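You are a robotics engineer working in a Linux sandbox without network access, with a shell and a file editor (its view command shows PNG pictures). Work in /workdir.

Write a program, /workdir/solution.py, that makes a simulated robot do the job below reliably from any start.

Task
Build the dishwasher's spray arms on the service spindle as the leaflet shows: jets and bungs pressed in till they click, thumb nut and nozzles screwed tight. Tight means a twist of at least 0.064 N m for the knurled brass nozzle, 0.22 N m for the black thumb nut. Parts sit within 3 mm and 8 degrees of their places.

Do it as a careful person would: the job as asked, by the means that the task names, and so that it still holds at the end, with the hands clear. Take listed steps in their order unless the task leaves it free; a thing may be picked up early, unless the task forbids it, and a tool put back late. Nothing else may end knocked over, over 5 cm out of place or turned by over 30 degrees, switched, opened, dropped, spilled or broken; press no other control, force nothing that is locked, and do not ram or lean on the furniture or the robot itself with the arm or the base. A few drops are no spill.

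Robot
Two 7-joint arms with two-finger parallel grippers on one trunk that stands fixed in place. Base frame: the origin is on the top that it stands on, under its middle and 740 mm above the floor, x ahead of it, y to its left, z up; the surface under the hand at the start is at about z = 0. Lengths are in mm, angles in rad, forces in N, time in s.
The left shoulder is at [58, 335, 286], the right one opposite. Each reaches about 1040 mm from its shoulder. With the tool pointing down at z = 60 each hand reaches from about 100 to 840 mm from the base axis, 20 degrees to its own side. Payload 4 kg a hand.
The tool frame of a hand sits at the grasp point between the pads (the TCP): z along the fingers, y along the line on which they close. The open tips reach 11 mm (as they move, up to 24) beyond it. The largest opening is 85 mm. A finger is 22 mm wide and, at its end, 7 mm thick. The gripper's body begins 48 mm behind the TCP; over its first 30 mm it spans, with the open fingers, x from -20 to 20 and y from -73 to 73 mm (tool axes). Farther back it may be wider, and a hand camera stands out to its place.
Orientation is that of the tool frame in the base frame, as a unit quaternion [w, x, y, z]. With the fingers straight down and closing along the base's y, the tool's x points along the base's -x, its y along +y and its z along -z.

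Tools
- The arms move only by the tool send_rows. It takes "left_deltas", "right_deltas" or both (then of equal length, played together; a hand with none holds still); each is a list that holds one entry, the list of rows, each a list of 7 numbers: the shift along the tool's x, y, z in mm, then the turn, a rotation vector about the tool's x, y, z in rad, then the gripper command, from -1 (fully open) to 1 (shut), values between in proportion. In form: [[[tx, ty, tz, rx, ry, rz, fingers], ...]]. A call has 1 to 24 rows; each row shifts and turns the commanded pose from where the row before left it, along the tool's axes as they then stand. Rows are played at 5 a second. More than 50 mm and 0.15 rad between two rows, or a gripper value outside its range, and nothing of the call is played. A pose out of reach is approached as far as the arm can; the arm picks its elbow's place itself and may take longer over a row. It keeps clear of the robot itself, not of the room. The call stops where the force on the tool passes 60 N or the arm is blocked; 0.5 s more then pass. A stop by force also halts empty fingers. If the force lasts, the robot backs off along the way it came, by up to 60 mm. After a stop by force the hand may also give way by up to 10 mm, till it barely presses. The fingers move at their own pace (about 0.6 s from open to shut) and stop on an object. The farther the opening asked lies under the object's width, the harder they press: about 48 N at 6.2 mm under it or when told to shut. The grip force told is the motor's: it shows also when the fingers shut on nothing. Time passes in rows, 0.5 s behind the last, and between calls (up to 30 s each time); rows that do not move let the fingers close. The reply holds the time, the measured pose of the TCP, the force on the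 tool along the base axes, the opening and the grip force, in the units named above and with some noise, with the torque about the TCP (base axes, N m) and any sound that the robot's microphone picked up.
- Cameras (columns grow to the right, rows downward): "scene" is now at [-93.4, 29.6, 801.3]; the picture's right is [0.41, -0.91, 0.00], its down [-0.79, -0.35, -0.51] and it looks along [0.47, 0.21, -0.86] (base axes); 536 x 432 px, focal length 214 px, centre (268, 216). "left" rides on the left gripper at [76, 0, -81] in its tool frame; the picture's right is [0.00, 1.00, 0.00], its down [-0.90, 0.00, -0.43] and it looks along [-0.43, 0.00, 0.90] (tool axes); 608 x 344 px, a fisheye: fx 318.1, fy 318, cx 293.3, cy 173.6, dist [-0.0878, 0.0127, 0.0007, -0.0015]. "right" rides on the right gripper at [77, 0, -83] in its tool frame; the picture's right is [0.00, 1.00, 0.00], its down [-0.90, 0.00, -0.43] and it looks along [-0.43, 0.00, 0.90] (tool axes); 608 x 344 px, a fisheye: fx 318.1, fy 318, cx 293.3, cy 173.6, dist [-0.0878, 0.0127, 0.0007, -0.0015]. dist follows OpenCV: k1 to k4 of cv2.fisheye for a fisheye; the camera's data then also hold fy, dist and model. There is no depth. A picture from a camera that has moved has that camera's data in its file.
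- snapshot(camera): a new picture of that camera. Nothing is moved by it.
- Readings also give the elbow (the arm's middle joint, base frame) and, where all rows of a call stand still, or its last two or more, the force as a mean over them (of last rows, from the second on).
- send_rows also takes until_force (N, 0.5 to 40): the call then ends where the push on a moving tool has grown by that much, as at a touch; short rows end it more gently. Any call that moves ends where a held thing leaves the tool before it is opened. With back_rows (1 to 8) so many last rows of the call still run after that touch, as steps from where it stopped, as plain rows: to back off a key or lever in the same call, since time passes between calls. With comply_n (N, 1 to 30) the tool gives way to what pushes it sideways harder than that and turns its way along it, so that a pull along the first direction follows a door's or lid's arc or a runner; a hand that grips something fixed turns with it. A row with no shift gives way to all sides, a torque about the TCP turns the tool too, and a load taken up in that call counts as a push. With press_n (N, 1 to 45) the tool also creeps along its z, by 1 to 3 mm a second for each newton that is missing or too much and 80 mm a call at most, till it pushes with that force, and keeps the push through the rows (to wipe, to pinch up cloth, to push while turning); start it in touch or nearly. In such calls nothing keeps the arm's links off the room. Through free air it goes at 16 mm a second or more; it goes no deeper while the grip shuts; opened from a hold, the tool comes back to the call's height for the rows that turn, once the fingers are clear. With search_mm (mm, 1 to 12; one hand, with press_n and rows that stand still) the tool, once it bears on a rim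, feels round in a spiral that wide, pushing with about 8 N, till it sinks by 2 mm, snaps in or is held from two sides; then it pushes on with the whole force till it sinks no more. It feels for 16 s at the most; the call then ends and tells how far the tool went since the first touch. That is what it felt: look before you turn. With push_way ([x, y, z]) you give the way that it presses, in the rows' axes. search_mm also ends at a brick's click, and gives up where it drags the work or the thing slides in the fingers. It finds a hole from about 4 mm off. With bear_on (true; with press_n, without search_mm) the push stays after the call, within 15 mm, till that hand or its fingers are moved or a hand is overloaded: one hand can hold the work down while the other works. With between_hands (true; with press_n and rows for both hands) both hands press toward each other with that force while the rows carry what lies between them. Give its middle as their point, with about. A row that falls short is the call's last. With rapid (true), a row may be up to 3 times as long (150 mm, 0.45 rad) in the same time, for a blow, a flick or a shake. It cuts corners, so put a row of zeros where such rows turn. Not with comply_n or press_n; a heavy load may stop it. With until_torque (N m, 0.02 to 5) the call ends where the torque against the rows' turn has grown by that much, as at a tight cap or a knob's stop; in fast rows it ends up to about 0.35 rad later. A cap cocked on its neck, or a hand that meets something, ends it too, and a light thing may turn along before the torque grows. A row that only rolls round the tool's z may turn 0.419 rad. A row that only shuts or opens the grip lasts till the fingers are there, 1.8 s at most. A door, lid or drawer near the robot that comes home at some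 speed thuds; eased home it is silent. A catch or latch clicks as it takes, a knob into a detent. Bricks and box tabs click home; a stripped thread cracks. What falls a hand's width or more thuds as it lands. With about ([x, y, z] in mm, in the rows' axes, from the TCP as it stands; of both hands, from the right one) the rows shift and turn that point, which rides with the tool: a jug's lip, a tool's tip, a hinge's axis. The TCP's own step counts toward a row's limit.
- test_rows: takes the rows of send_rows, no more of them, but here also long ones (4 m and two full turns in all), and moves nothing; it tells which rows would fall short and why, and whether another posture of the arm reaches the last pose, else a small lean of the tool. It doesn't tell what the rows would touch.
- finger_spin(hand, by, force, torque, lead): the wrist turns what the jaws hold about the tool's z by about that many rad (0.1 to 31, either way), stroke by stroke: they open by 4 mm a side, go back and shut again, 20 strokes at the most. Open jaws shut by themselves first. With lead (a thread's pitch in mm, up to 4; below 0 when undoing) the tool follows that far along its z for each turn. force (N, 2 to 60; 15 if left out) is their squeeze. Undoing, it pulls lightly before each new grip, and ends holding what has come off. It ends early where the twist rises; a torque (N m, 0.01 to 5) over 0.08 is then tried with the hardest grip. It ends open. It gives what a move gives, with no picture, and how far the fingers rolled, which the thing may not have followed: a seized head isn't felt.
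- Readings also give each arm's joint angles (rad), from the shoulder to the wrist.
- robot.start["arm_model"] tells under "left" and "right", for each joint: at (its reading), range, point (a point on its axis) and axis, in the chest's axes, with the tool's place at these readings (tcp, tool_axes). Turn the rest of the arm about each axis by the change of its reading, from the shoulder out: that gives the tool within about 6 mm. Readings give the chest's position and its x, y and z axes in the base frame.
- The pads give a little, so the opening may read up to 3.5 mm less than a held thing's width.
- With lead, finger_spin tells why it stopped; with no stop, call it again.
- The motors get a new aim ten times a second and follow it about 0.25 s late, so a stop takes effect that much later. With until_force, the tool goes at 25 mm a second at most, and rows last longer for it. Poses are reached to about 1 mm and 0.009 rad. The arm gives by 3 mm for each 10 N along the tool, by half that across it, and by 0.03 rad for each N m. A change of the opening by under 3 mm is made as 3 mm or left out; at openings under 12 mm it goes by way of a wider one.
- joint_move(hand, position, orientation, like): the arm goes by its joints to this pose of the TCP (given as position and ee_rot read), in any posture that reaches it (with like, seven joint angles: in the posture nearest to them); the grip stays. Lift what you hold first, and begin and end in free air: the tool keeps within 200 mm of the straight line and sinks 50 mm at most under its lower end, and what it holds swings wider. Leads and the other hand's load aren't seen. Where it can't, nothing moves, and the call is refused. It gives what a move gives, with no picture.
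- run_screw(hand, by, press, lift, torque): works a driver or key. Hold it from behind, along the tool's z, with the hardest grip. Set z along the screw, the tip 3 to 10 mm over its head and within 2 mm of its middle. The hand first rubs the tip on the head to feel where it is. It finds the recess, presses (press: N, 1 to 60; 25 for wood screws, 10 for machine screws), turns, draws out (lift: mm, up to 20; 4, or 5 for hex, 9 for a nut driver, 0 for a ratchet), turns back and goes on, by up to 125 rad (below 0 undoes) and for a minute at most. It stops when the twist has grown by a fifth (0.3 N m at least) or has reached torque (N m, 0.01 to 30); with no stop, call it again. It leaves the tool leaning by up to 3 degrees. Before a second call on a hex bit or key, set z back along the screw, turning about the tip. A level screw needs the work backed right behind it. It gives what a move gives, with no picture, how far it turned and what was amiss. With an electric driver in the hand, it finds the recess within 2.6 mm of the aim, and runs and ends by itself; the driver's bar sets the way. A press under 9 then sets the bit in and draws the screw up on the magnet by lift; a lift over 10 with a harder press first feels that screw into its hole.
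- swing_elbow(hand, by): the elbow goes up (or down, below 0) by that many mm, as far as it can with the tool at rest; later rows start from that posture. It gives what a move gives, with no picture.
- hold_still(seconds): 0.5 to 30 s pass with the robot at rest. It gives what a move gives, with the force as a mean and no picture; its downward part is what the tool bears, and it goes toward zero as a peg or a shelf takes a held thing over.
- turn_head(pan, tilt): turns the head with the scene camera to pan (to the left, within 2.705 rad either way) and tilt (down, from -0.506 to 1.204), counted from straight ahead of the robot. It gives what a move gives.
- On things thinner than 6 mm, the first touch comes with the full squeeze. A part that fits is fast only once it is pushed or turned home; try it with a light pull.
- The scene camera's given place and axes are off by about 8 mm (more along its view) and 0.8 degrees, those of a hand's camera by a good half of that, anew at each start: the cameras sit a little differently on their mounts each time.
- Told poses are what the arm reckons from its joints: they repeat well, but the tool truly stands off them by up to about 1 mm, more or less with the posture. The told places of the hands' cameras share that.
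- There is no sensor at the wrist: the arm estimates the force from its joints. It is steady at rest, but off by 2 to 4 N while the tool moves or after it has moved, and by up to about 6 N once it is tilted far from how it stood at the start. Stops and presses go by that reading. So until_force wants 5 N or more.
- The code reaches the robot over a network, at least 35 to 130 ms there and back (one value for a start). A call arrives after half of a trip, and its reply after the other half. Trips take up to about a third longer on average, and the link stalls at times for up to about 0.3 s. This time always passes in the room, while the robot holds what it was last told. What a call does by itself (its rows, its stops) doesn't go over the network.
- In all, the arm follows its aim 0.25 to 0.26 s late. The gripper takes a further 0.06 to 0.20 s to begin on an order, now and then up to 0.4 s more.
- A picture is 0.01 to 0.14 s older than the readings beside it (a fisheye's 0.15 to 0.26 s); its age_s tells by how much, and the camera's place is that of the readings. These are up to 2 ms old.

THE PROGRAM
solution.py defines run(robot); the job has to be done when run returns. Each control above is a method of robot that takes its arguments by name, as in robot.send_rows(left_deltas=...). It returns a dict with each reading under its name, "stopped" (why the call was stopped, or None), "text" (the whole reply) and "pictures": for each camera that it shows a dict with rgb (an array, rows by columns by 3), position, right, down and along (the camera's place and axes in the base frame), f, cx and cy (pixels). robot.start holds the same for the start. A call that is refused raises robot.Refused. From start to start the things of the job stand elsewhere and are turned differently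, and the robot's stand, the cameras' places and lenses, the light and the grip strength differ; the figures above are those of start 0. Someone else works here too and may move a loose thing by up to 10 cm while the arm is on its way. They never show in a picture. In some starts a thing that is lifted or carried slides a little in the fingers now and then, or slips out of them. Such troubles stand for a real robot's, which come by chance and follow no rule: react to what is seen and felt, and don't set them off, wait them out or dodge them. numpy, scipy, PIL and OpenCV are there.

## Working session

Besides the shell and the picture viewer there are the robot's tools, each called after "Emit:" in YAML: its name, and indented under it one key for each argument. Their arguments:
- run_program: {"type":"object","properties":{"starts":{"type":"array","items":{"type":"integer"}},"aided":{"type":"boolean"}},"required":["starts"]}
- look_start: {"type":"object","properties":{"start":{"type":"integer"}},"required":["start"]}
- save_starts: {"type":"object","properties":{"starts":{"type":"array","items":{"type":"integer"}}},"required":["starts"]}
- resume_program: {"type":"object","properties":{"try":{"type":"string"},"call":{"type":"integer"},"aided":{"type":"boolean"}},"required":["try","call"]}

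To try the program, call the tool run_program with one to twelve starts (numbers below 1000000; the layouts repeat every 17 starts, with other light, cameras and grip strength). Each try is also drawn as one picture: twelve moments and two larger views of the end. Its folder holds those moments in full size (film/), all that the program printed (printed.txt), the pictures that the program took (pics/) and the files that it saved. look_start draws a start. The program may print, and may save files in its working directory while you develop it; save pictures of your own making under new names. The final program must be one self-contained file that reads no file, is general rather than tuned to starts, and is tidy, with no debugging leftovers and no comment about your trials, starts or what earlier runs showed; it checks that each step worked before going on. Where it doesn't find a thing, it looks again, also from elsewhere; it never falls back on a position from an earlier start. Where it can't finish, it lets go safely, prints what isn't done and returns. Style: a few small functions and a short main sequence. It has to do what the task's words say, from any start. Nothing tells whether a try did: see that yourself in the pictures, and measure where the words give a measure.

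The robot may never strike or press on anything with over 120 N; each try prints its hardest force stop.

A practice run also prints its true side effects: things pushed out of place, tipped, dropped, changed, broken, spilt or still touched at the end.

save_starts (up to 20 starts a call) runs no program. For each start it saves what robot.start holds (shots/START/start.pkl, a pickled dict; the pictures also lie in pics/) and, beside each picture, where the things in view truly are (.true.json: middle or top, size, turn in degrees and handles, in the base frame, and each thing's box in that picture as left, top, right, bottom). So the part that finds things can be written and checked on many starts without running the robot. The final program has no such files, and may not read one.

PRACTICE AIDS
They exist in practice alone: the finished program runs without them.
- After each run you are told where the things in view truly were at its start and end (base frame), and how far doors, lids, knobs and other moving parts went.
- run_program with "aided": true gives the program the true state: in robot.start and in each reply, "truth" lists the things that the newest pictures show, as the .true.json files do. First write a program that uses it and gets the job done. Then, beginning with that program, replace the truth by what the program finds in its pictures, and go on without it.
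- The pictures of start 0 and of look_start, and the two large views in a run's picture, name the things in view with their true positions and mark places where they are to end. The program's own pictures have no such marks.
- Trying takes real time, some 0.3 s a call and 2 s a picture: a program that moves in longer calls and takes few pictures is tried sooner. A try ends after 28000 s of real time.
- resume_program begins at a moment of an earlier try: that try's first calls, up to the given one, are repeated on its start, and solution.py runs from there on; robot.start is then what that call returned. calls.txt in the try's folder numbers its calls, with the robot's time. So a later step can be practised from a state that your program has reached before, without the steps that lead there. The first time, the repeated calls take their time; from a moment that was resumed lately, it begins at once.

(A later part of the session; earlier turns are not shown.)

```bash
cd /workdir && wc -l src/*.py dev.py && cat src/a_geom.py src/b_arm.py src/b_kinds.py
```

```text
  112 src/a_geom.py
  202 src/b_arm.py
  109 src/b_kinds.py
   85 src/c_scene.py
  169 src/d_vision.py
  112 src/e_find.py
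  188 src/f_plan.py
  144 src/g_look.py
  233 src/h_steps.py
   61 dev.py
 1415 total
"""Builds the dishwasher's spray arm set on the service spindle.

Lengths are in mm, angles in degrees unless they belong to joints, poses are 4 x 4 matrices.
A part's own frame has its origin in the middle of its lower end and z along its axis.
"""
import re
import time
from dataclasses import dataclass
from functools import lru_cache, partial
from itertools import islice, product

import cv2
import numpy as np
from scipy import ndimage
from scipy.spatial.transform import Rotation

UP = np.array([0.0, 0.0, 1.0])


class Setback(Exception):
    """A step did not work out; it may be tried again."""


class Misplaced(Setback):
    """A part that was let go does not sit where it should."""


# ---------------------------------------------------------------- poses and solids

def shift(x=0.0, y=0.0, z=0.0):
    pose = np.eye(4)
    pose[:3, 3] = x, y, z
    return pose


def turn(axis, degrees):
    pose = np.eye(4)
    i, j = {"x": (1, 2), "y": (2, 0), "z": (0, 1)}[axis]
    c, s = np.cos(np.radians(degrees)), np.sin(np.radians(degrees))
    pose[i, i], pose[i, j], pose[j, i], pose[j, j] = c, -s, s, c
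    return pose


def frame(position, rotation):
    pose = np.eye(4)
    pose[:3, :3], pose[:3, 3] = rotation, position
    return pose


def apply(pose, points):
    return np.asarray(points, float) @ np.swapaxes(pose[..., :3, :3], -1, -2) + (
        pose[..., None, :3, 3] if pose.ndim > 2 else pose[:3, 3])


def unit(vector):
    return vector / (np.linalg.norm(vector, axis=-1, keepdims=True) + 1e-12)


def heading(vector):
    return np.degrees(np.arctan2(vector[1], vector[0]))


def angle(a, b):
    return np.degrees(np.arccos(np.clip(unit(a) @ unit(b), -1, 1)))


inv = np.linalg.inv
DOWN = turn("y", 180)
CAMERA_AHEAD = turn("x", 180)


def box(x, y, z):
    """A solid is (pose of its middle, half sizes, radius by which it is rounded about z)."""
    return shift(*np.mean([x, y, z], 1)), np.abs(np.diff([x, y, z]).ravel()) / 2, 0.0


def rod(radius, z):
    return shift(z=np.mean(z)), np.array([0, 0, (z[1] - z[0]) / 2]), radius


def placed(pose, solids):
    return [(pose @ middle, half, radius) for middle, half, radius in solids]


def clearance(balls, solids):
    """The least gap between balls (rows of x, y, z, radius) and solids, told up to 30 mm."""
    balls = balls.reshape(-1, 4)
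    low, high = (balls[:, :3] - balls[:, 3:]).min(0), (balls[:, :3] + balls[:, 3:]).max(0)
    least = 30.0
    for middle, half, radius in solids:
        span = np.abs(middle[:3, :3]) @ (half + [radius, radius, 0]) + least
        if (middle[:3, 3] + span < low).any() or (middle[:3, 3] - span > high).any():
            continue
        d = np.abs((balls[:, :3] - middle[:3, 3]) @ middle[:3, :3]) - half
        side = np.hypot(*np.maximum(d[:, :2], 0).T) + np.minimum(d[:, :2].max(1), 0) - radius
        gap = np.hypot(np.maximum(side, 0), np.maximum(d[:, 2], 0)) + np.minimum(np.maximum(side, d[:, 2]), 0)
        least = min(least, (gap - balls[:, 3]).min())
    return least


def fill(x, y, z, radius):
    """Balls that fill a box."""
    steps = [np.linspace(a + radius, b - radius, int(np.ceil((b - a - 2 * radius) / (1.5 * radius))) + 1)
             if b - a > 2 * radius else [(a + b) / 2] for a, b in (x, y, z)]
    return np.array([[*p, radius] for p in product(*steps)])


def carried(poses, balls):
    points = apply(np.asarray(poses), balls[:, :3])
    return np.concatenate([points, np.broadcast_to(balls[:, 3:], points[..., :1].shape)], -1)


# ---------------------------------------------------------------- the arms

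PAD = 11.0          # half the width of a finger
FULL = 85.0         # the widest opening
EFFORT = np.array([1, 1, 1, 1, 1.5, 1.5, 0.5])
HAND = np.vstack([fill((-20, 20), (-44, 44), (-95, -46), 8), fill((-58, -30), (-20, 20), (-118, -76), 7),
                  fill((40, 100), (-16, 16), (-122, -77), 8), fill((-52, 85), (-52, 52), (-185, -130), 24),
                  [[0, 0, -122, 42], [0, 0, -200, 48], [0, 0, -250, 48]]])


def reach(opening):
    """How far the finger tips stand beyond the TCP."""
    return np.sqrt(57 ** 2 - (opening / 2 - 6) ** 2) - 32.8


@lru_cache(None)
def hand_balls(opening):
    """The hand as balls in the tool's frame."""
    y, z = opening / 2, reach(opening)
    link = [fill((-19, 19), (b - 16, b), (c - 8, c + 8), 8)
            for b, c in np.linspace((y + 30, z - 46), (67 + opening / 11, -64), 5)]
    finger = np.vstack([fill((-PAD, PAD), (y, y + 7), (z - 10, z), 1.75),
                        fill((-PAD, PAD), (y, y + 13.5), (z - 35, z - 7), 3.4),
                        fill((-16, 16), (y, y + 24), (z - 56, z - 33), 6), *link])
    return np.vstack([finger, finger * [1, -1, 1, 1], HAND])


class Arm:
    """One arm: its kinematics, its readings and its moves."""

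    def __init__(self, robot, side):
        self.robot, self.side = robot, side
        model = robot.start["arm_model"][side]
        points = np.array(model["point"]) + robot.start["chest position"]
        self.low, self.high = np.array(model["range"]).T
        self.shoulder = np.array([*points[0, :2], points[1, 2]])
        self.upper, self.fore = np.linalg.norm(points[[3, 5]] - points[[1, 3]], axis=1)
        self.hand = np.linalg.norm(np.add(model["tcp"], robot.start["chest position"]) - points[5])
        self.sign, along = np.ones(7), [UP, points[3] - points[1], points[5] - points[3], points[6] - points[5]]
        self.sign[::2] = np.sign(np.sum(np.array(model["axis"])[::2] * along, 1))
        self.lens = np.eye(4)
        self.rest = np.array([240, 700 * np.sign(self.shoulder[1]), 340])
        self.load = self.grip = self.held = None
        self.clicks = 0
        self.read(robot.start)
        self.asked = FULL

    def read(self, reply):
        self.reply = reply
        w, x, y, z = reply[self.side + "_ee_rot"]
        self.pose = frame(reply[self.side + "_position"], Rotation.from_quat([x, y, z, w]).as_matrix())
        self.joints = np.array(reply[self.side + "_joint angles"])
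        self.force = np.array(reply[self.side + "_force"])
        self.opening = reply[self.side + "_opening"]
        self.clicks += len(re.findall("heard:.*(snap|click)", reply.get("text", "")))
        if self.held and self.opening < self.held - 3:
            self.held = None
            raise Setback(f"the {self.load.kind.name} slipped")
        return reply

    @property
    def parked(self):
        return abs(self.pose[1, 3] - self.rest[1]) < 20 and self.pose[2, 3] > self.rest[2] - 20

    def forward(self, joints):
        """Elbow, wrist and tool pose for rows of joint angles."""
        q = np.atleast_2d(joints) * self.sign
        upper = Rotation.from_euler("ZYZ", q[:, :3])
        fore = upper * Rotation.from_euler("Y", q[:, 3:4])
        tool = fore * Rotation.from_euler("ZYZ", q[:, 4:] + [0, 0, np.pi])
        elbow = self.shoulder + upper.apply(UP) * self.upper
        wrist = elbow + fore.apply(UP) * self.fore
        poses = np.tile(np.eye(4), (len(q), 1, 1))
        poses[:, :3, :3], poses[:, :3, 3] = tool.as_matrix(), wrist + tool.apply(UP) * self.hand
        return elbow, wrist, poses

    def postures(self, pose):
        """Joint angles for a tool pose, one row per elbow swivel and branch, and what each costs."""
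        line = pose[:3, 3] - pose[:3, 2] * self.hand - self.shoulder
        far = np.linalg.norm(line)
        if not self.upper - self.fore + 1 < far < self.upper + self.fore - 12:
            return None
        swivel = np.radians(np.arange(-60, 61, 12.0))
        along = (self.upper ** 2 - self.fore ** 2 + far ** 2) / (2 * far)
        side = unit(np.cross(UP, line))
        out = np.outer(np.cos(swivel), np.cross(line / far, side)) + np.outer(np.sin(swivel), side)
        elbow = line / far * along + out * np.sqrt(self.upper ** 2 - along ** 2)
        z, fore = unit(elbow), unit(line - elbow)
        y = unit(np.cross(z, fore))
        bend = np.arccos(np.sum(z * fore, 1))
        first = zyz(np.stack([np.cross(y, z), y, z], 2))
        last = zyz(np.stack([np.cross(y, fore), y, fore], 1) @ pose[:3, :3] * [-1, -1, 1])
        q = np.vstack([np.column_stack([a, bend, b]) for a in first for b in last]) * self.sign
        q = (q + np.pi) % (2 * np.pi) - np.pi
        room = np.minimum(q - self.low, self.high - q).min(1)
        cost = (np.tile(swivel, 4) ** 2 + 0.15 * q[:, 2] ** 2 + 0.1 * q[:, 4] ** 2
                + 8 * np.maximum(0.3 - room, 0) + 6 * np.maximum(0.35 - np.abs(q[:, 5]), 0))
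        return q, np.where(room > 0.06, cost, np.inf)

    def posture(self, poses, start, gap=None):
        """The best joint angles at the first of some poses, such that the others follow smoothly."""
        found = [self.postures(pose) for pose in poses]
        if any(f is None for f in found):
            return None, np.inf
        q = np.array([f[0] for f in found])
        cost = np.max([f[1] for f in found], 0) + 0.35 * (np.abs(q[0] - start) * EFFORT).max(1)
        if len(poses) > 1:
            cost[np.abs(np.diff(q, axis=0)).max((0, 2)) > 0.7] = np.inf
        for best in np.argsort(cost)[:6]:
            if np.isfinite(cost[best]) and (gap is None or gap(self.link_balls(q[:, best])) > 8):
                return q[0, best], cost[best]
        return None, np.inf

    def raised(self, joints, height):
        """The nearest posture with the tool higher by so much."""
        found = self.postures(shift(z=height) @ self.forward(joints)[2][0])
        if found is None:
            return joints
        far = np.abs(found[0] - joints).max(1) + np.isinf(found[1]) * 9
        return found[0][far.argmin()] if far.min() < 1.2 else joints

    def link_balls(self, joints):
        elbow, wrist, _ = self.forward(joints)
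        points = np.concatenate([np.linspace((self.shoulder + elbow) / 2, elbow, 5), np.linspace(elbow, wrist, 7)])
        return np.concatenate([points, np.full(points[..., :1].shape, 52.0)], -1)

    def solids(self):
        """This arm as it stands, as an obstacle for the other."""
        elbow, wrist, poses = self.forward(self.joints)
        ends = [self.shoulder, elbow[0], wrist[0], poses[0, :3, 3]]
        return [(frame(a, Rotation.align_vectors([b - a], [UP])[0].as_matrix()) @ middle, half, radius)
                for a, b, wide in zip(ends, ends[1:], (70, 70, 105))
                for middle, half, radius in [rod(wide, (-50, np.linalg.norm(b - a) + 50))]]

    def send(self, rows, **options):
        fingers = 1 - 2 * self.asked / FULL
        rows = [[*map(float, row), float(fingers)] for row in rows]
        return self.read(self.robot.send_rows(**{self.side + "_deltas": [rows]}, **options))

    def rows_to(self, pose, step):
        way = inv(self.pose) @ pose
        spin = Rotation.from_matrix(way[:3, :3]).as_rotvec()
        n = int(np.ceil(max(np.linalg.norm(way[:3, 3]) / step, np.linalg.norm(spin) / 0.12, 1)))
        return [[*Rotation.from_rotvec(-spin * i / n).apply(way[:3, 3] / n), *spin / n] for i in range(n)]

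    def glide(self, pose, step=30, **options):
        """Goes straight to a pose; tells whether it got there."""
        rows = self.rows_to(pose, step)
        for i in range(0, len(rows), 24):
            if self.send(rows[i:i + 24], **options)["stopped"]:
                return False
        return np.linalg.norm(self.pose[:3, 3] - pose[:3, 3]) < 2.5

    def nudge(self, way, step=10, **options):
        """Shifts the tool by a vector in the base frame."""
        return self.glide(shift(*way) @ self.pose, step, **options)

    def lower(self, pose):
        """Lets the tool down till it bears on something; tells how far above a pose that is."""
        for _ in range(4):
            height = self.pose[2, 3]
            if self.glide(pose, 4, until_force=8) or height - self.pose[2, 3] < 1:
                break
        return self.pose[2, 3] - pose[2, 3]

    def press(self, force, rows=None, **options):
        """Pushes straight down."""
        rows = np.zeros((3, 6)) if rows is None else rows
        return self.send(rows, press_n=force, push_way=(-self.pose[2, :3]).tolist(), **options)

    def fingers(self, opening):
        self.asked = float(np.clip(opening, 0, FULL))
        self.send(np.zeros((1, 6)))

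    def swing(self, start, end, pose=None, splits=4):
        """Follows the straight line between two sets of joint angles, in pieces that keep close to it."""
        line = self.forward(np.linspace(start, end, 9))[2]
        points, pose = line[:, :3, 3], line[-1] if pose is None else pose
        bulge = np.linalg.norm(points - np.linspace(points[0], points[-1], 9), axis=1).max()
        if not splits or bulge < 130 and points[:, 2].min() > points[[0, -1], 2].min() - 30:
            x, y, z, w = Rotation.from_matrix(pose[:3, :3]).as_quat().tolist()
            try:
                self.read(self.robot.joint_move(hand=self.side, position=pose[:3, 3].tolist(),
                                                orientation=[w, x, y, z], like=end.tolist()))
            except self.robot.Refused as refusal:
                if not splits:
                    raise Setback(str(refusal)) from refusal
            else:
                if self.reply["stopped"]:
                    raise Setback(self.reply["stopped"])
                return
        self.swing(start, (start + end) / 2, None, splits - 1)
        self.swing((start + end) / 2, end, pose, splits - 1)


def zyz(m):
    """Both sets of z-y-z Euler angles of rotation matrices."""
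    a = np.column_stack([np.arctan2(m[:, 1, 2], m[:, 0, 2]), np.arccos(np.clip(m[:, 2, 2], -1, 1)),
                         np.arctan2(m[:, 2, 1], -m[:, 2, 0])])
    return a, a * [1, -1, 1] + [np.pi, 0, np.pi]




# ---------------------------------------------------------------- the things of the job

@dataclass(eq=False)
class Kind:
    """A shape: convex pieces for the cameras, solids for the planner."""
    name: str
    colour: str
    pieces: list
    solids: list
    round: bool
    hold: float = 0     # how far above its foot the finger tips take it

    def __post_init__(self):
        corners = np.vstack(self.pieces)
        low, high = corners.min(0), corners.max(0)
        self.size, self.middle = high - low, (low + high) / 2
        _, self.width, self.height = self.size
        self.balls = fill(*zip(low, high), min(high - low) / 2)
        self.span = np.linalg.norm(high - low) / 2


@dataclass(eq=False)
class Thing:
    kind: Kind
    pose: np.ndarray
    loose: bool = True
    views: tuple = ()   # the pictures taken since it came to lie here

    @property
    def middle(self):
        return apply(self.pose, self.kind.middle)

    @property
    def solids(self):
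        return placed(self.pose, self.kind.solids)

    def inside(self, point):
        """How far within a flat thing's outline a point lies."""
        return (self.kind.size / 2 - np.abs(apply(inv(self.pose), point)))[:2].min()


def turned(name, colour, hold, *pieces):
    """A round part; each piece is a list of (height, radius)."""
    a = np.radians(np.arange(0, 360, 15))
    corners = [np.vstack([np.column_stack([r * np.cos(a), r * np.sin(a), 0 * a + z]) for z, r in piece])
               for piece in pieces]
    solids = [rod(max(r for _, r in piece), (piece[0][0], piece[-1][0])) for piece in pieces]
    return Kind(name, colour, corners, solids, True, hold)


def slab(name, colour, height, *quarter, hold=0):
    """A flat thing, from the corners of a quarter of its outline."""
    corners = np.array([(x * i, y * j, z) for x, y in quarter for i, j, z in product((1, -1), (1, -1), (0, height))], float)
    return Kind(name, colour, [corners], [box(*zip(corners.min(0), corners.max(0)))], False, hold)


RING = turned("bearing ring", "white", 1.5, [(0, 17), (9, 17)])
SLEEVE = turned("spacer sleeve", "white", 12, [(0, 12.5), (30, 12.5)])
NUT = turned("thumb nut", "black", 4, [(0, 17), (18, 17)])
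JET = turned("jet", "blue", 9.5, [(0, 3), (1.5, 4.4), (8, 4.4)], [(8, 8), (19.3, 8), (23.4, 6)])
BUNG = turned("bung", "red", 10.5, [(0, 5), (1.5, 6.4), (9, 6.4)], [(9, 10.5), (22, 10.5)])
NOZZLE = turned("nozzle", "brass", 9, [(0, 2.6), (1.2, 3.8), (7, 3.8)], [(7, 9.4), (19.5, 9.4), (25, 4)])
WASH_ARM = slab("wash arm", "grey", 22, (0, 20.5), (157, 14), (162, 10), hold=4)
RINSE_ARM = slab("rinse arm", "grey", 14, (0, 13.5), (96, 9.8), (100, 6), hold=1.5)
BIG_BLOCK = slab("big block", "wood", 14, (87.5, 41.5))
SMALL_BLOCK = slab("small block", "wood", 14, (42, 18))

PLATE = slab("stand", "grey", 8, (67.5, 162))
SPINDLE = shift(-17.5)    # the spindle's foot in the plate's frame
PLATE.solids += placed(SPINDLE, [
    rod(22, (0, 20)), rod(15.5, (0, 28)), rod(6, (0, 118)), box((61, 73), (-18.5, 18.5), (0, 89)),
    *[s for j in (1, -1) for s in (box((61, 73), (j * 11.5, j * 18.5), (0, 100)),
                                   box((-16, 16), (j * 124, j * 154), (0, 37)),
                                   box((-23, 23), (j * 124, j * 136), (0, 51)))]])


@dataclass
class Seat:
    """A part's place on the spindle, with the heights that its foot passes on the way there."""
    kind: Kind
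    rim: float          # it meets the spindle or its hole
    rest: float         # it sinks no farther by itself
    home: float         # it is pressed or screwed home
    x: float = 0
    y: float = 0
    heading: float = 0
    lead: float = 0     # of its thread
    twist: float = 0    # N m to tighten it with, well above what counts as tight
    part: Thing = None

    def lowest(self, grip):
        """How low the part's foot gets while it is held."""
        return max(self.rest, self.rim + SKIM - grip.free_foot) if self.x or self.y else self.rest

    def pose(self, stand, height):
        return stand.pose @ SPINDLE @ shift(self.x, self.y, height) @ turn("z", self.heading)


def leaflet():
    return [Seat(RING, 118, 28, 28),
            Seat(WASH_ARM, 118, 37, 37, heading=90),
            *[Seat(JET, 59, 52, 51, y=y) for y in (45, -45, 80, -80, 113, -113)],
            *[Seat(BUNG, 59, 56, 50, y=y) for y in (146, -146)],
            Seat(SLEEVE, 118, 59, 59),
            Seat(RINSE_ARM, 118, 89, 89),
            Seat(NUT, 118, 112, 103, lead=1.5, twist=0.4),
            *[Seat(NOZZLE, 103, 99, 96, x=x, lead=1, twist=0.15) for x in (83, -83)]]
```

```bash
cd /workdir && cat src/c_scene.py src/g_look.py src/h_steps.py dev.py
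```

```text
# ---------------------------------------------------------------- the room to move in

CELL = 8.0
CORNER = np.array([-140.0, -900.0, 0.0])
FLOOR = CORNER + CELL * np.stack(np.meshgrid(np.arange(130), np.arange(255), [0], indexing="ij"), -1)[:, :, 0]
TALLEST = 275       # nothing on the bench is taller than the leaflet
ROBOT = placed(shift(), [rod(75, (0, 900))]) + [s for y in (330, -330) for s in placed(shift(60, y), [rod(62, (0, 345))])]
ROUGH = np.vstack([fill((-22, 22), (-72, 72), (-90, 24), 22), fill((-60, 102), (-24, 24), (-126, -74), 24),
                   HAND[HAND[:, 3] > 20]])


class Scene:
    """Known things as solids, and all else that stands on the bench as a field of distances."""

    def __init__(self, arms):
        self.arms, self.ready, self.things, self.stand = arms, [], [], None
        self.set_clutter(np.full(FLOOR.shape[:2], TALLEST))

    def set_clutter(self, heights):
        self.heights = heights
        self.room = ndimage.distance_transform_edt(np.arange(0, TALLEST + 110, CELL) >= heights[..., None], CELL)

    @property
    def fixtures(self):
        """What stands up from the stand."""
        return [s for thing in self.things if thing.kind.hold and not thing.loose for s in thing.solids] + (
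            self.stand.solids[1:] if self.stand else [])

    def gap(self, balls, skip=None, more=()):
        balls = balls.reshape(-1, 4)
        room = ndimage.map_coordinates(self.room, (balls[:, :3] - CORNER).T / CELL, order=1, mode="nearest")
        solids = [s for thing in self.things if thing is not skip for s in thing.solids]
        return min((np.minimum(room - CELL / 2, balls[:, 2]) - balls[:, 3]).min(),
                   clearance(balls, [*solids, *ROBOT, *more]))

    def path_gap(self, arm, path):
        """The least gap of arm, hand and load along straight lines between sets of joint angles."""
        q = np.vstack([np.linspace(a, b, int(np.abs(b - a).max() / 0.08) + 2) for a, b in zip(path, path[1:])])
        hand = ROUGH if arm.load is None else np.vstack([ROUGH, carried(inv(arm.grip), arm.load.kind.balls)])
        balls = np.vstack([carried(arm.forward(q)[2], hand).reshape(-1, 4), arm.link_balls(q).reshape(-1, 4)])
        return self.gap(balls, arm.load, [s for other in self.arms if other is not arm for s in other.solids()])

    def route(self, arm, goal):
        start, dice = arm.joints, np.random.default_rng(0)
        paths = [[start, goal]]
        for height in (80, 160, 260):
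            paths += [[start, arm.raised((start + goal) / 2, height), goal],
                      [start, arm.raised(start, height), arm.raised(goal, height), goal]]
        for spread in np.linspace(0.2, 0.9, 150):
            via = np.clip((start + goal) / 2 + dice.normal(0, spread, 7), arm.low + 0.2, arm.high - 0.2)
            paths.append([start, paths[4][1], via, paths[4][2], goal])
        need = min(22, self.path_gap(arm, [start, start]) - 3, self.path_gap(arm, [goal, goal]) - 3)
        for path in paths:
            if self.path_gap(arm, path) > need:
                return path
        raise Setback(f"no free way for the {arm.side} arm")

    def travel(self, arm, pose, joints):
        """Takes the tool through free air to a pose."""
        path = self.route(arm, joints)
        for a, b in zip(path, path[1:]):
            arm.swing(a, b, pose if b is joints else None)

    def visit(self, arm, poses):
        """Goes to the handiest of some poses; tells whether there was one."""
        others = [s for other in self.arms if other is not arm for s in other.solids()]
        gap = partial(self.gap, skip=arm.load, more=others)
        plans = [(*arm.posture([pose], arm.joints, gap), pose) for pose in poses if gap(carried(pose, ROUGH)) > 15]
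        joints, cost, pose = min(plans, key=lambda plan: plan[1], default=(None, np.inf, None))
        if joints is not None:
            self.travel(arm, pose, joints)
        return joints is not None

    def use(self, arm):
        """Makes room for one arm."""
        for other in self.arms:
            if other is not arm:
                self.park(other)

    def park(self, arm):
        if not arm.parked:
            if not self.visit(arm, [shift(*arm.rest) @ turn("z", a) @ CAMERA_AHEAD for a in range(0, 360, 30)]):
                raise Setback(f"the {arm.side} arm cannot draw back")


# ---------------------------------------------------------------- looking

OVERVIEW = [(340, 380, 0), (300, 700, 45), (560, 640, 30), (640, 330, 0), (580, 40, -20), (330, 60, -45)]
STOCK = {BIG_BLOCK: 1, SMALL_BLOCK: 1, WASH_ARM: 1, RINSE_ARM: 1, JET: 6, BUNG: 2, NOZZLE: 2, RING: 1, SLEEVE: 1, NUT: 1}


def look(arm):
    time.sleep(0.3)     # pictures lag behind the arm
    return View(arm, arm.robot.snapshot(camera=arm.side)["pictures"][arm.side])


def camera_over(point, height, side):
    """Tool poses from which the hand's camera sees a point from a side."""
    return [shift(*point[:2], height) @ turn("z", side) @ turn("y", tilt) @ shift(45) @ CAMERA_AHEAD for tilt in (0, -15, 15)]


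def overview(scene, arm):
    """Pictures of the bench before one arm, from above all that may stand on it."""
    views, mirror = [], np.sign(arm.shoulder[1])
    for x, y, a in OVERVIEW:
        if not scene.stand or abs(y * mirror - scene.stand.middle[1]) < 600:
            if scene.visit(arm, [shift(x, y * mirror, TALLEST + 55) @ turn("z", a * mirror) @ CAMERA_AHEAD]):
                views.append(look(arm))
    return views


def find_stand(scene, views):
    for stand in detect(PLATE, 1, views, [], lambda x, y: True):
        ahead = heading(stand.pose[:, 0]) + 180 * (stand.pose[0, 0] < 0)
        stand.pose = shift(*stand.pose[:2, 3]) @ turn("z", ahead)
        scene.stand = stand
        scene.things.append(stand)


def calibrate(scene, arm, views):
    """Looks at the stand from all sides to learn how the camera sits on the hand; returns the pictures that can be trusted."""
    stand, close = scene.stand, []
    out = unit((stand.middle - arm.shoulder) * [1, 1, 0])
    for side, height in ((135, 190), (45, 230), (-45, 190), (-135, 230)):
        if any(scene.visit(arm, camera_over(stand.middle - out * back, height, heading(out) + side)) for back in (0, 90, 170)):
            close.append(look(arm))
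    if len(close) < 3:
        return []
    shares = {view: view.share(PLATE.colour) for view in views + close}
    pose = fit(PLATE, stand.pose, shares, (12, 8, 5, 3, 2, 1.5, 1.5), 0.02 if scene.ready else 50, 0.01, 0.01, arm)
    if match(PLATE, pose, shares) < 0.5:
        return []
    stand.pose = pose
    scene.ready.append(arm)
    return views + close


def in_work_area(scene, x, y):
    """Tells whether a place belongs to this job, rather than to the next one or to the leaflet."""
    i, j = np.round((np.array([x, y]) - CORNER[:2]) / CELL).astype(int)
    return abs(y - scene.stand.middle[1]) < 520 and scene.heights[i, j] < 100


def survey(scene):
    """Finds the stand, the parts, and what else is in the way."""
    views = []
    for arm in scene.arms:
        arm.nudge(UP * max(TALLEST + 55 - arm.pose[2, 3], 0), 40)
    for arm in scene.arms:
        if not scene.stand or np.linalg.norm((scene.stand.middle - arm.shoulder)[:2]) < 830:
            scene.use(arm)
            wide = overview(scene, arm)
            if not scene.stand:
                find_stand(scene, wide)
            if scene.stand:
                scene.set_clutter(clutter(views + wide, scene.things))
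                views += calibrate(scene, arm, wide)
    if not scene.ready:
        raise Setback("the stand is not to be seen")
    scene.set_clutter(clutter(views, scene.things))
    for view in views:
        view.hide(scene.fixtures)
    for kind, count in STOCK.items():
        scene.things += detect(kind, count, views, scene.things, partial(in_work_area, scene))
    scene.set_clutter(clutter(views, scene.things))
    for kind, count in STOCK.items():
        while kind.hold and sum(thing.kind is kind for thing in scene.things) < count:
            seek(scene, kind, scene.stand.middle)


def glance(scene, point, side):
    """A picture of a place on the bench, by whichever arm gets there."""
    for arm in sorted(scene.ready, key=lambda arm: np.linalg.norm(point - arm.shoulder) + 300 * arm.parked):
        out = unit((point - arm.shoulder) * [1, 1, 0])
        scene.use(arm)
        arm.asked = FULL
        for height, along in product((200, 280), (0, 90, -90, 170)):
            if scene.visit(arm, camera_over(point + out * along, height, heading(out) + side)):
                arm.fingers(FULL)
                view = look(arm)
                view.hide(scene.fixtures)
                return [view]
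    return []


def seek(scene, kind, near):
    """Looks for one more thing of a kind: near a place first, and then all over the bench."""
    places = [np.array([x, scene.stand.middle[1] + y, 0]) for x in (210, 450) for y in range(-400, 401, 200)]
    for place in [near * [1, 1, 0]] + sorted(places, key=lambda place: np.linalg.norm(place - near)):
        views = glance(scene, place, 60) + glance(scene, place, -60)
        found = views and detect(kind, 1, views, scene.things, lambda x, y: (
            in_work_area(scene, x, y) and np.hypot(x - place[0], y - place[1]) < 190))
        if found:
            scene.things += found
            scene.set_clutter(scene.heights * ~covered(found[0]))
            return
    raise Setback(f"a {kind.name} is not to be found")


def close_look(scene, arm, thing):
    """Mends a thing's pose by a picture from just above it; returns the move that the hand's aim needs."""
    kind, before, view = thing.kind, thing.pose, look(arm)
    view.hide(scene.fixtures)
    close = {view: view.share(kind.colour)}
    if len(edges(view, close[view], kind, before, 1)[0]) < 20:
        return np.eye(4)
    pose = fit(kind, before, close, (6, 4, 2, 1.5))
    if match(kind, pose, close) < 0.45:
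        thing.views = None
        raise Setback(f"the {kind.name} is no longer there")
    thing.views = (*thing.views, view)
    if kind.round:
        other, score = identify(kind, thing.views, (*apply(pose, kind.middle)[:2], 0), scene.things)
        if len(thing.views) > 1 and tilt_between(kind, other, pose) > 15 and score > match(
                kind, pose, clearest(thing.views, kind.colour, thing.middle)) + 0.03:
            thing.pose = other
            raise Setback(f"the {kind.name} lies otherwise")
        spin = Rotation.align_vectors([pose[:3, 2]], [before[:3, 2]])[0].as_matrix()
        thing.pose = frame(apply(pose, kind.middle), spin) @ shift(*-thing.middle) @ before
    else:
        thing.pose = fit(kind, pose, clearest(thing.views, kind.colour, thing.middle, 6), (6, 3, 1.5))
    return thing.pose @ inv(before)


def tilt_between(kind, a, b):
    tilt = angle(a[:3, 2], b[:3, 2])
    return tilt if len(kind.pieces) > 1 else min(tilt, 180 - tilt)


# ---------------------------------------------------------------- handling

def come_over(scene, way, height):
    """Brings the hand to a height above the end of a descent."""
    scene.use(way.arm)
    scene.travel(way.arm, way.top, way.joints)
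    if not way.arm.load:
        way.arm.asked = way.opening
    if not way.arm.glide(shift(z=height) @ way.pose, 25):
        raise Setback("something is in the hand's way")


def rise(arm):
    """Takes the hand straight up into free air."""
    tips = apply(arm.pose, UP * reach(arm.opening))[2]
    if tips < TRAVEL - 5:
        arm.nudge(UP * 12, 6)
        arm.nudge(UP * (TRAVEL - tips - 12), 25)


def take(scene, carry):
    arm, thing = carry.take.arm, carry.thing
    come_over(scene, carry.take, HOVER)
    pose = close_look(scene, arm, thing) @ carry.take.pose
    if np.linalg.norm((pose - carry.take.pose)[:3, 3]) > 6:
        raise Setback(f"the {thing.kind.name} has shifted")
    arm.glide(shift(z=thing.kind.height + 6) @ pose, 15)
    short = arm.lower(pose)
    if short > 3:
        raise Setback(f"the fingers do not get round the {thing.kind.name}")
    if arm.reply["stopped"]:
        arm.nudge(UP)
    arm.fingers(0)
    thing.views = ()
    if not 0.8 * thing.kind.width < arm.opening < carry.grip.width + 3:
        arm.fingers(carry.take.opening)
        raise Setback(f"the fingers missed the {thing.kind.name}")
    arm.load, arm.grip, arm.held = thing, carry.grip.pose, arm.opening
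    rise(arm)


def let_go(arm, opening):
    arm.load.pose = arm.pose @ inv(arm.grip)
    arm.load = arm.held = None
    arm.fingers(opening)
    rise(arm)


def put_down(scene, leave):
    """Leaves the held thing on the bench."""
    arm, thing = leave.arm, leave.arm.load
    come_over(scene, leave, 18)
    arm.lower(shift(z=-1) @ leave.pose)
    pose = leave.pose @ inv(arm.grip)
    let_go(arm, leave.opening)
    thing.pose = pose


def feel_in(arm):
    """Feels for the hole that the held part bears beside; tells whether it went in."""
    return "sank" in (arm.press(12, search_mm=7)["stopped"] or "")


def wiggle(arm, seat):
    """Turns a spray arm to and fro on the spindle till it drops between the stand's cheeks."""
    pivot, height = apply(inv(arm.grip), [0, 0, 0]), arm.pose[2, 3]
    for degrees in (1, -2, 3.5, -5):
        rows = [[0, 0, 0, *np.radians(degrees) / 8 * arm.pose[2, :3]]] * 8
        arm.press(6, rows, about=pivot.tolist())
        if height - arm.pose[2, 3] > 3:
            return


def insert(scene, carry, seat):
    """Puts the held part on the spindle or into its hole."""
    arm, low = carry.leave.arm, seat.lowest(carry.grip)
    come_over(scene, carry.leave, seat.rim - low + 10)
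    goal = shift(z=-1.5) @ carry.leave.pose
    short = arm.lower(goal)
    if short > seat.rim - low - 4:
        if not feel_in(arm):
            raise Setback(f"the {seat.kind.name} does not find its way in")
        goal[:2, 3] = arm.pose[:2, 3]
        short = arm.lower(goal) if seat.rim - low > 10 else 0
    if short > 7 and not seat.kind.round:
        wiggle(arm, seat)
        short = arm.lower(shift(z=goal[2, 3] - arm.pose[2, 3]) @ arm.pose)
    if short > 7:
        raise Setback(f"the {seat.kind.name} does not go down")
    seat.part, seat.part.loose = arm.load, False
    let_go(arm, carry.leave.opening)
    seat.part.pose = seat.pose(scene.stand, seat.rest)


def descent_on(scene, seat, grips, sweep=0):
    """The best descent on a seated part; with sweep, the hand needs room to turn by so much either way."""
    ways = [descent(scene, arm, alias @ grip.pose, grip.width, seat.part, grip.cost + 0.7 * arm.parked)
            for arm, grip, alias in product(scene.ready, grips, aliases(seat.kind, seat.part.pose))]
    for way in filter(None, ways):
        swept = [way.pose @ turn("z", a) for a in np.linspace(-sweep, sweep, sweep // 8)]
        if sweep:
            way.cost += max(4 - scene.gap(carried(swept, hand_balls(round(way.opening))), seat.part), 0)
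    if not any(ways):
        raise Setback(f"no hand gets at the {seat.kind.name}")
    return cheapest(ways)


def press_home(scene, seat):
    """Presses on a part's head with shut fingers till it clicks."""
    way = descent_on(scene, seat, [Grip(pinch(0, 0, PAD, seat.kind.height), 0)])
    arm = way.arm
    come_over(scene, way, 10)
    clicks = arm.clicks
    if abs(arm.lower(shift(z=-6) @ way.pose) - 5.5) > 4.5 and arm.clicks == clicks:
        raise Misplaced(f"the {seat.kind.name} does not stand in its hole")
    for force in (25, 35, 45):
        if arm.clicks == clicks:
            arm.press(force, np.zeros((8, 6)))
    if arm.clicks == clicks:
        arm.nudge(-UP * 3, 0.5)
    rise(arm)
    if arm.clicks == clicks:
        raise Setback(f"the {seat.kind.name} does not click")


def screw_tight(scene, seat):
    """Turns a part down its thread till the twist rises."""
    kind = seat.kind
    way = descent_on(scene, seat, [Grip(pinch(kind.width, 0, PAD, kind.hold), kind.width)], 180)
    arm, whole = way.arm, 2 * np.pi * (seat.rest - seat.home) / seat.lead
    come_over(scene, way, kind.height + 4)
    if arm.lower(way.pose) > 3:
        raise Misplaced(f"the {kind.name} stands askew")
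    arm.fingers(0)
    if abs(arm.opening - kind.width) > 3:
        arm.fingers(way.opening)
        raise Misplaced(f"the {kind.name} is not on its thread")
    rolled, tight = 0, False
    while not tight and rolled < 1.4 * whole:
        reply = arm.read(arm.robot.finger_spin(hand=arm.side, by=min(1.45 * whole - rolled, 25), force=15, lead=seat.lead, torque=seat.twist))
        rolled += max(reply["fingers rolled"], 0.5)
        tight = "twist" in (reply["stopped"] or "")
    arm.fingers(way.opening)
    rise(arm)
    if not tight or rolled < 0.7 * whole:
        raise Setback(f"the {kind.name} does not screw tight")


# ---------------------------------------------------------------- the job

def move_aside(scene, things, seat):
    for thing in things:
        carry = plan_moving(scene, thing, seat)
        if carry:
            take(scene, carry)
            return put_down(scene, carry.leave)
    raise Setback(f"no hand gets at the {seat.kind.name}")


def recover(scene, seat):
    """Gets the hands empty and into free air, and finds again what has gone astray."""
    for arm in scene.arms:
        arm.held = None
        rise(arm)
        if arm.load and arm.opening > 3:
            leave = plan_leaving(scene, arm, arm.load, Grip(arm.grip, arm.opening), seat)
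            if not leave:
                raise Setback(f"there is no place to put the {arm.load.kind.name}")
            put_down(scene, leave)
        elif arm.load:
            arm.load.pose, arm.load.views, arm.load = arm.pose @ inv(arm.grip), None, None
    for thing in [thing for thing in scene.things if thing.views is None]:
        scene.things.remove(thing)
        seek(scene, thing.kind, thing.middle)


def persist(scene, seat, step):
    """Does a step, and after a setback tries it again."""
    for left in range(7, -1, -1):
        try:
            return step(scene, seat)
        except Setback as setback:
            if isinstance(setback, Misplaced):
                seat.part.loose, seat.part.views, seat.part = True, (), None
            if not left:
                raise
            note(setback)
        recover(scene, seat)


def clear_stand(scene, seat):
    """Moves the parts of a kind off the stand, before the spray arms cover them."""
    for thing in list(scene.things):
        if thing.loose and thing.kind is seat.kind and scene.stand.inside(thing.middle) > 0:
            move_aside(scene, [thing], seat)


def fit_part(scene, seat):
    for _ in range(3):
        if seat.part is None:
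            things = [thing for thing in scene.things if thing.loose and thing.kind is seat.kind]
            carry = plan_building(scene, seat, things)
            if carry:
                take(scene, carry)
                insert(scene, carry, seat)
            else:
                move_aside(scene, things, seat)
    if seat.part is None:
        raise Setback(f"the {seat.kind.name} cannot be brought to its place")
    if seat.home < seat.rest:
        (screw_tight if seat.lead else press_home)(scene, seat)
    seat.part.pose = seat.pose(scene.stand, seat.home)


def note(text):
    pass


def run(robot):
    scene, todo = Scene([Arm(robot, "left"), Arm(robot, "right")]), leaflet()
    try:
        survey(scene)
        for seat in {seat.kind: seat for seat in todo}.values():
            persist(scene, seat, clear_stand)
        while todo:
            persist(scene, todo[0], fit_part)
            todo.pop(0)
    except Setback as setback:
        print(f"Stopped, as {setback}. Not done:", ", ".join(seat.kind.name for seat in todo))
    for arm in scene.arms:
        scene.park(arm)


# ======== development tail (logging only) ========
import pickle as _pk, traceback as _tb
np.set_printoptions(precision=1, suppress=True, linewidth=170)
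_L = open('log.txt', 'w', buffering=1); _S = dict(t=0, n=0, views=[], truth=None)
def _log(*a): print('%7.1f' % _S['t'], *a, file=_L)
def note(text): _log('!! SETBACK', text); print('%.0f setback: %s' % (_S['t'], text))
class _Proxy:
    def __init__(s, r): s._r = r; s.start = r.start; s.Refused = r.Refused
    def __getattr__(s, name):
        def call(**k):
            _S['n'] += 1
            try: o = getattr(s._r, name)(**k)
            except s.Refused as e: _log('   #%d' % _S['n'], name, 'REFUSED', e); raise
            _S['t'] = o.get('time', _S['t'])
            if name == 'snapshot': _S['truth'] = o.get('truth'); _S['pic'] = o['pictures'][k['camera']]; return o
            side = k.get('hand') or ('left' if 'left_deltas' in k else 'right')
            ex = ' | '.join(l for l in o['text'].split('\n') if not l.startswith(('left_', 'right_', 'chest', 'head', 'time')) and 'joints allow' not in l)
            ex = ex.replace("the force on the tool changed by as much as was asked; the commanded pose now lies on the row's line, as far along as the tool got", 'FORCE')
            opts = {a: (np.round(b, 2).tolist() if not isinstance(b, str) else b) for a, b in k.items() if a not in ('hand', 'left_deltas', 'right_deltas', 'position', 'orientation', 'like', 'push_way')}
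            _log('   #%d' % _S['n'], name[:5], side[0], opts or '', np.array(o[side + '_position']), 'F', np.array(o[side + '_force']), 'w', o[side + '_opening'], ex[:330])
            return o
        return call
def _true(kind, near):
    c = [t for t in _S['truth'] or [] if kind.name in t['name'] and 'leaf' not in t['name']]
    if not c: return ''
    t = min(c, key=lambda t: np.linalg.norm(np.array(t['centre']) - near))
    return 'TRUE err %s tilt %d yaw %d' % (near - t['centre'], t['tilt'], t['yaw'])
def _th(t): return '%s %s tilt %.0f hd %.1f' % (t.kind.name, t.middle, angle(t.pose[:3, 2], UP), heading(-t.pose[:3, 2] if t.kind.round else t.pose[:3, 0]))
def _wrap(name, before=None, after=None):
    f = globals()[name]
    def g(*a, **k):
        if before: _log(name, before(*a, **k))
        t = time.process_time(); r = f(*a, **k)
        if after: _log(name, '->', after(r, *a, **k), '(%.1fs)' % (time.process_time() - t))
        return r
    globals()[name] = g
def _carry(c, *a): return c and '%s by %s tilt %.0f/%.0f grip %.1f cost %.1f/%.1f spare %.0f/%.0f to %s' % (_th(c.thing), c.take.arm.side, angle(c.take.pose[:3, 2], -UP), angle(c.leave.pose[:3, 2], -UP), c.grip.cost, c.take.cost, c.leave.cost, c.take.opening - c.grip.width, c.leave.opening - c.grip.width, c.leave.pose[:3, 3])
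def _keep(v, arm):
    _S['views'].append(dict(side=arm.side, pic=dict(_S['pic']), pose=arm.pose, w=arm.opening, truth=_S['truth'], lens=arm.lens, time=_S['t'], n=_S['n'])); return 'view %d' % (len(_S['views']) - 1)
_wrap('look', after=_keep)
_wrap('plan_building', after=_carry); _wrap('plan_moving', after=_carry)
_wrap('survey', after=lambda r, sc: '\n' + '\n'.join('      ' + _th(t) for t in sc.things) + '\n' + str([(a.side, a.lens[:3, 3]) for a in sc.ready]))
_wrap('seek', lambda sc, k, near: (k.name, near), lambda r, sc, k, near: _th(sc.things[-1]) + ' ' + _true(k, sc.things[-1].middle))
_wrap('close_look', after=lambda r, sc, arm, t: '%s moved %s %s' % (_th(t), t.middle - apply(inv(r), t.middle), _true(t.kind, t.middle)))
_wrap('insert', lambda sc, c, s: (s.kind.name, s.x, s.y, c.leave.pose[:3, 3]))
for _n in ('press_home', 'screw_tight', 'fit_part', 'recover'): _wrap(_n, lambda sc, s: (s.kind.name, s.x, s.y))
_wrap('put_down', lambda sc, l: l.pose[:3, 3]); _wrap('wiggle', lambda *a: ''); _wrap('take', lambda sc, c: c.take.pose[:3, 3])
def _peek(arm, what):
    if _AIDED and arm.load:
        look(arm); _log('   in hand', what, _true(arm.load.kind, apply(arm.pose @ inv(arm.grip), arm.load.kind.middle)))
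_come = come_over
def come_over(scene, way, height): _come(scene, way, height); _peek(way.arm, 'before descent')
_run = run
def run(robot):
    global _AIDED
    _AIDED = 'truth' in robot.start
    try: _run(_Proxy(robot))
    except Exception: _log(_tb.format_exc()); raise
    finally: _pk.dump(_S['views'], open('views.pkl', 'wb')); print('time %.0f, cpu %.0f' % (_S['t'], time.process_time()))
```

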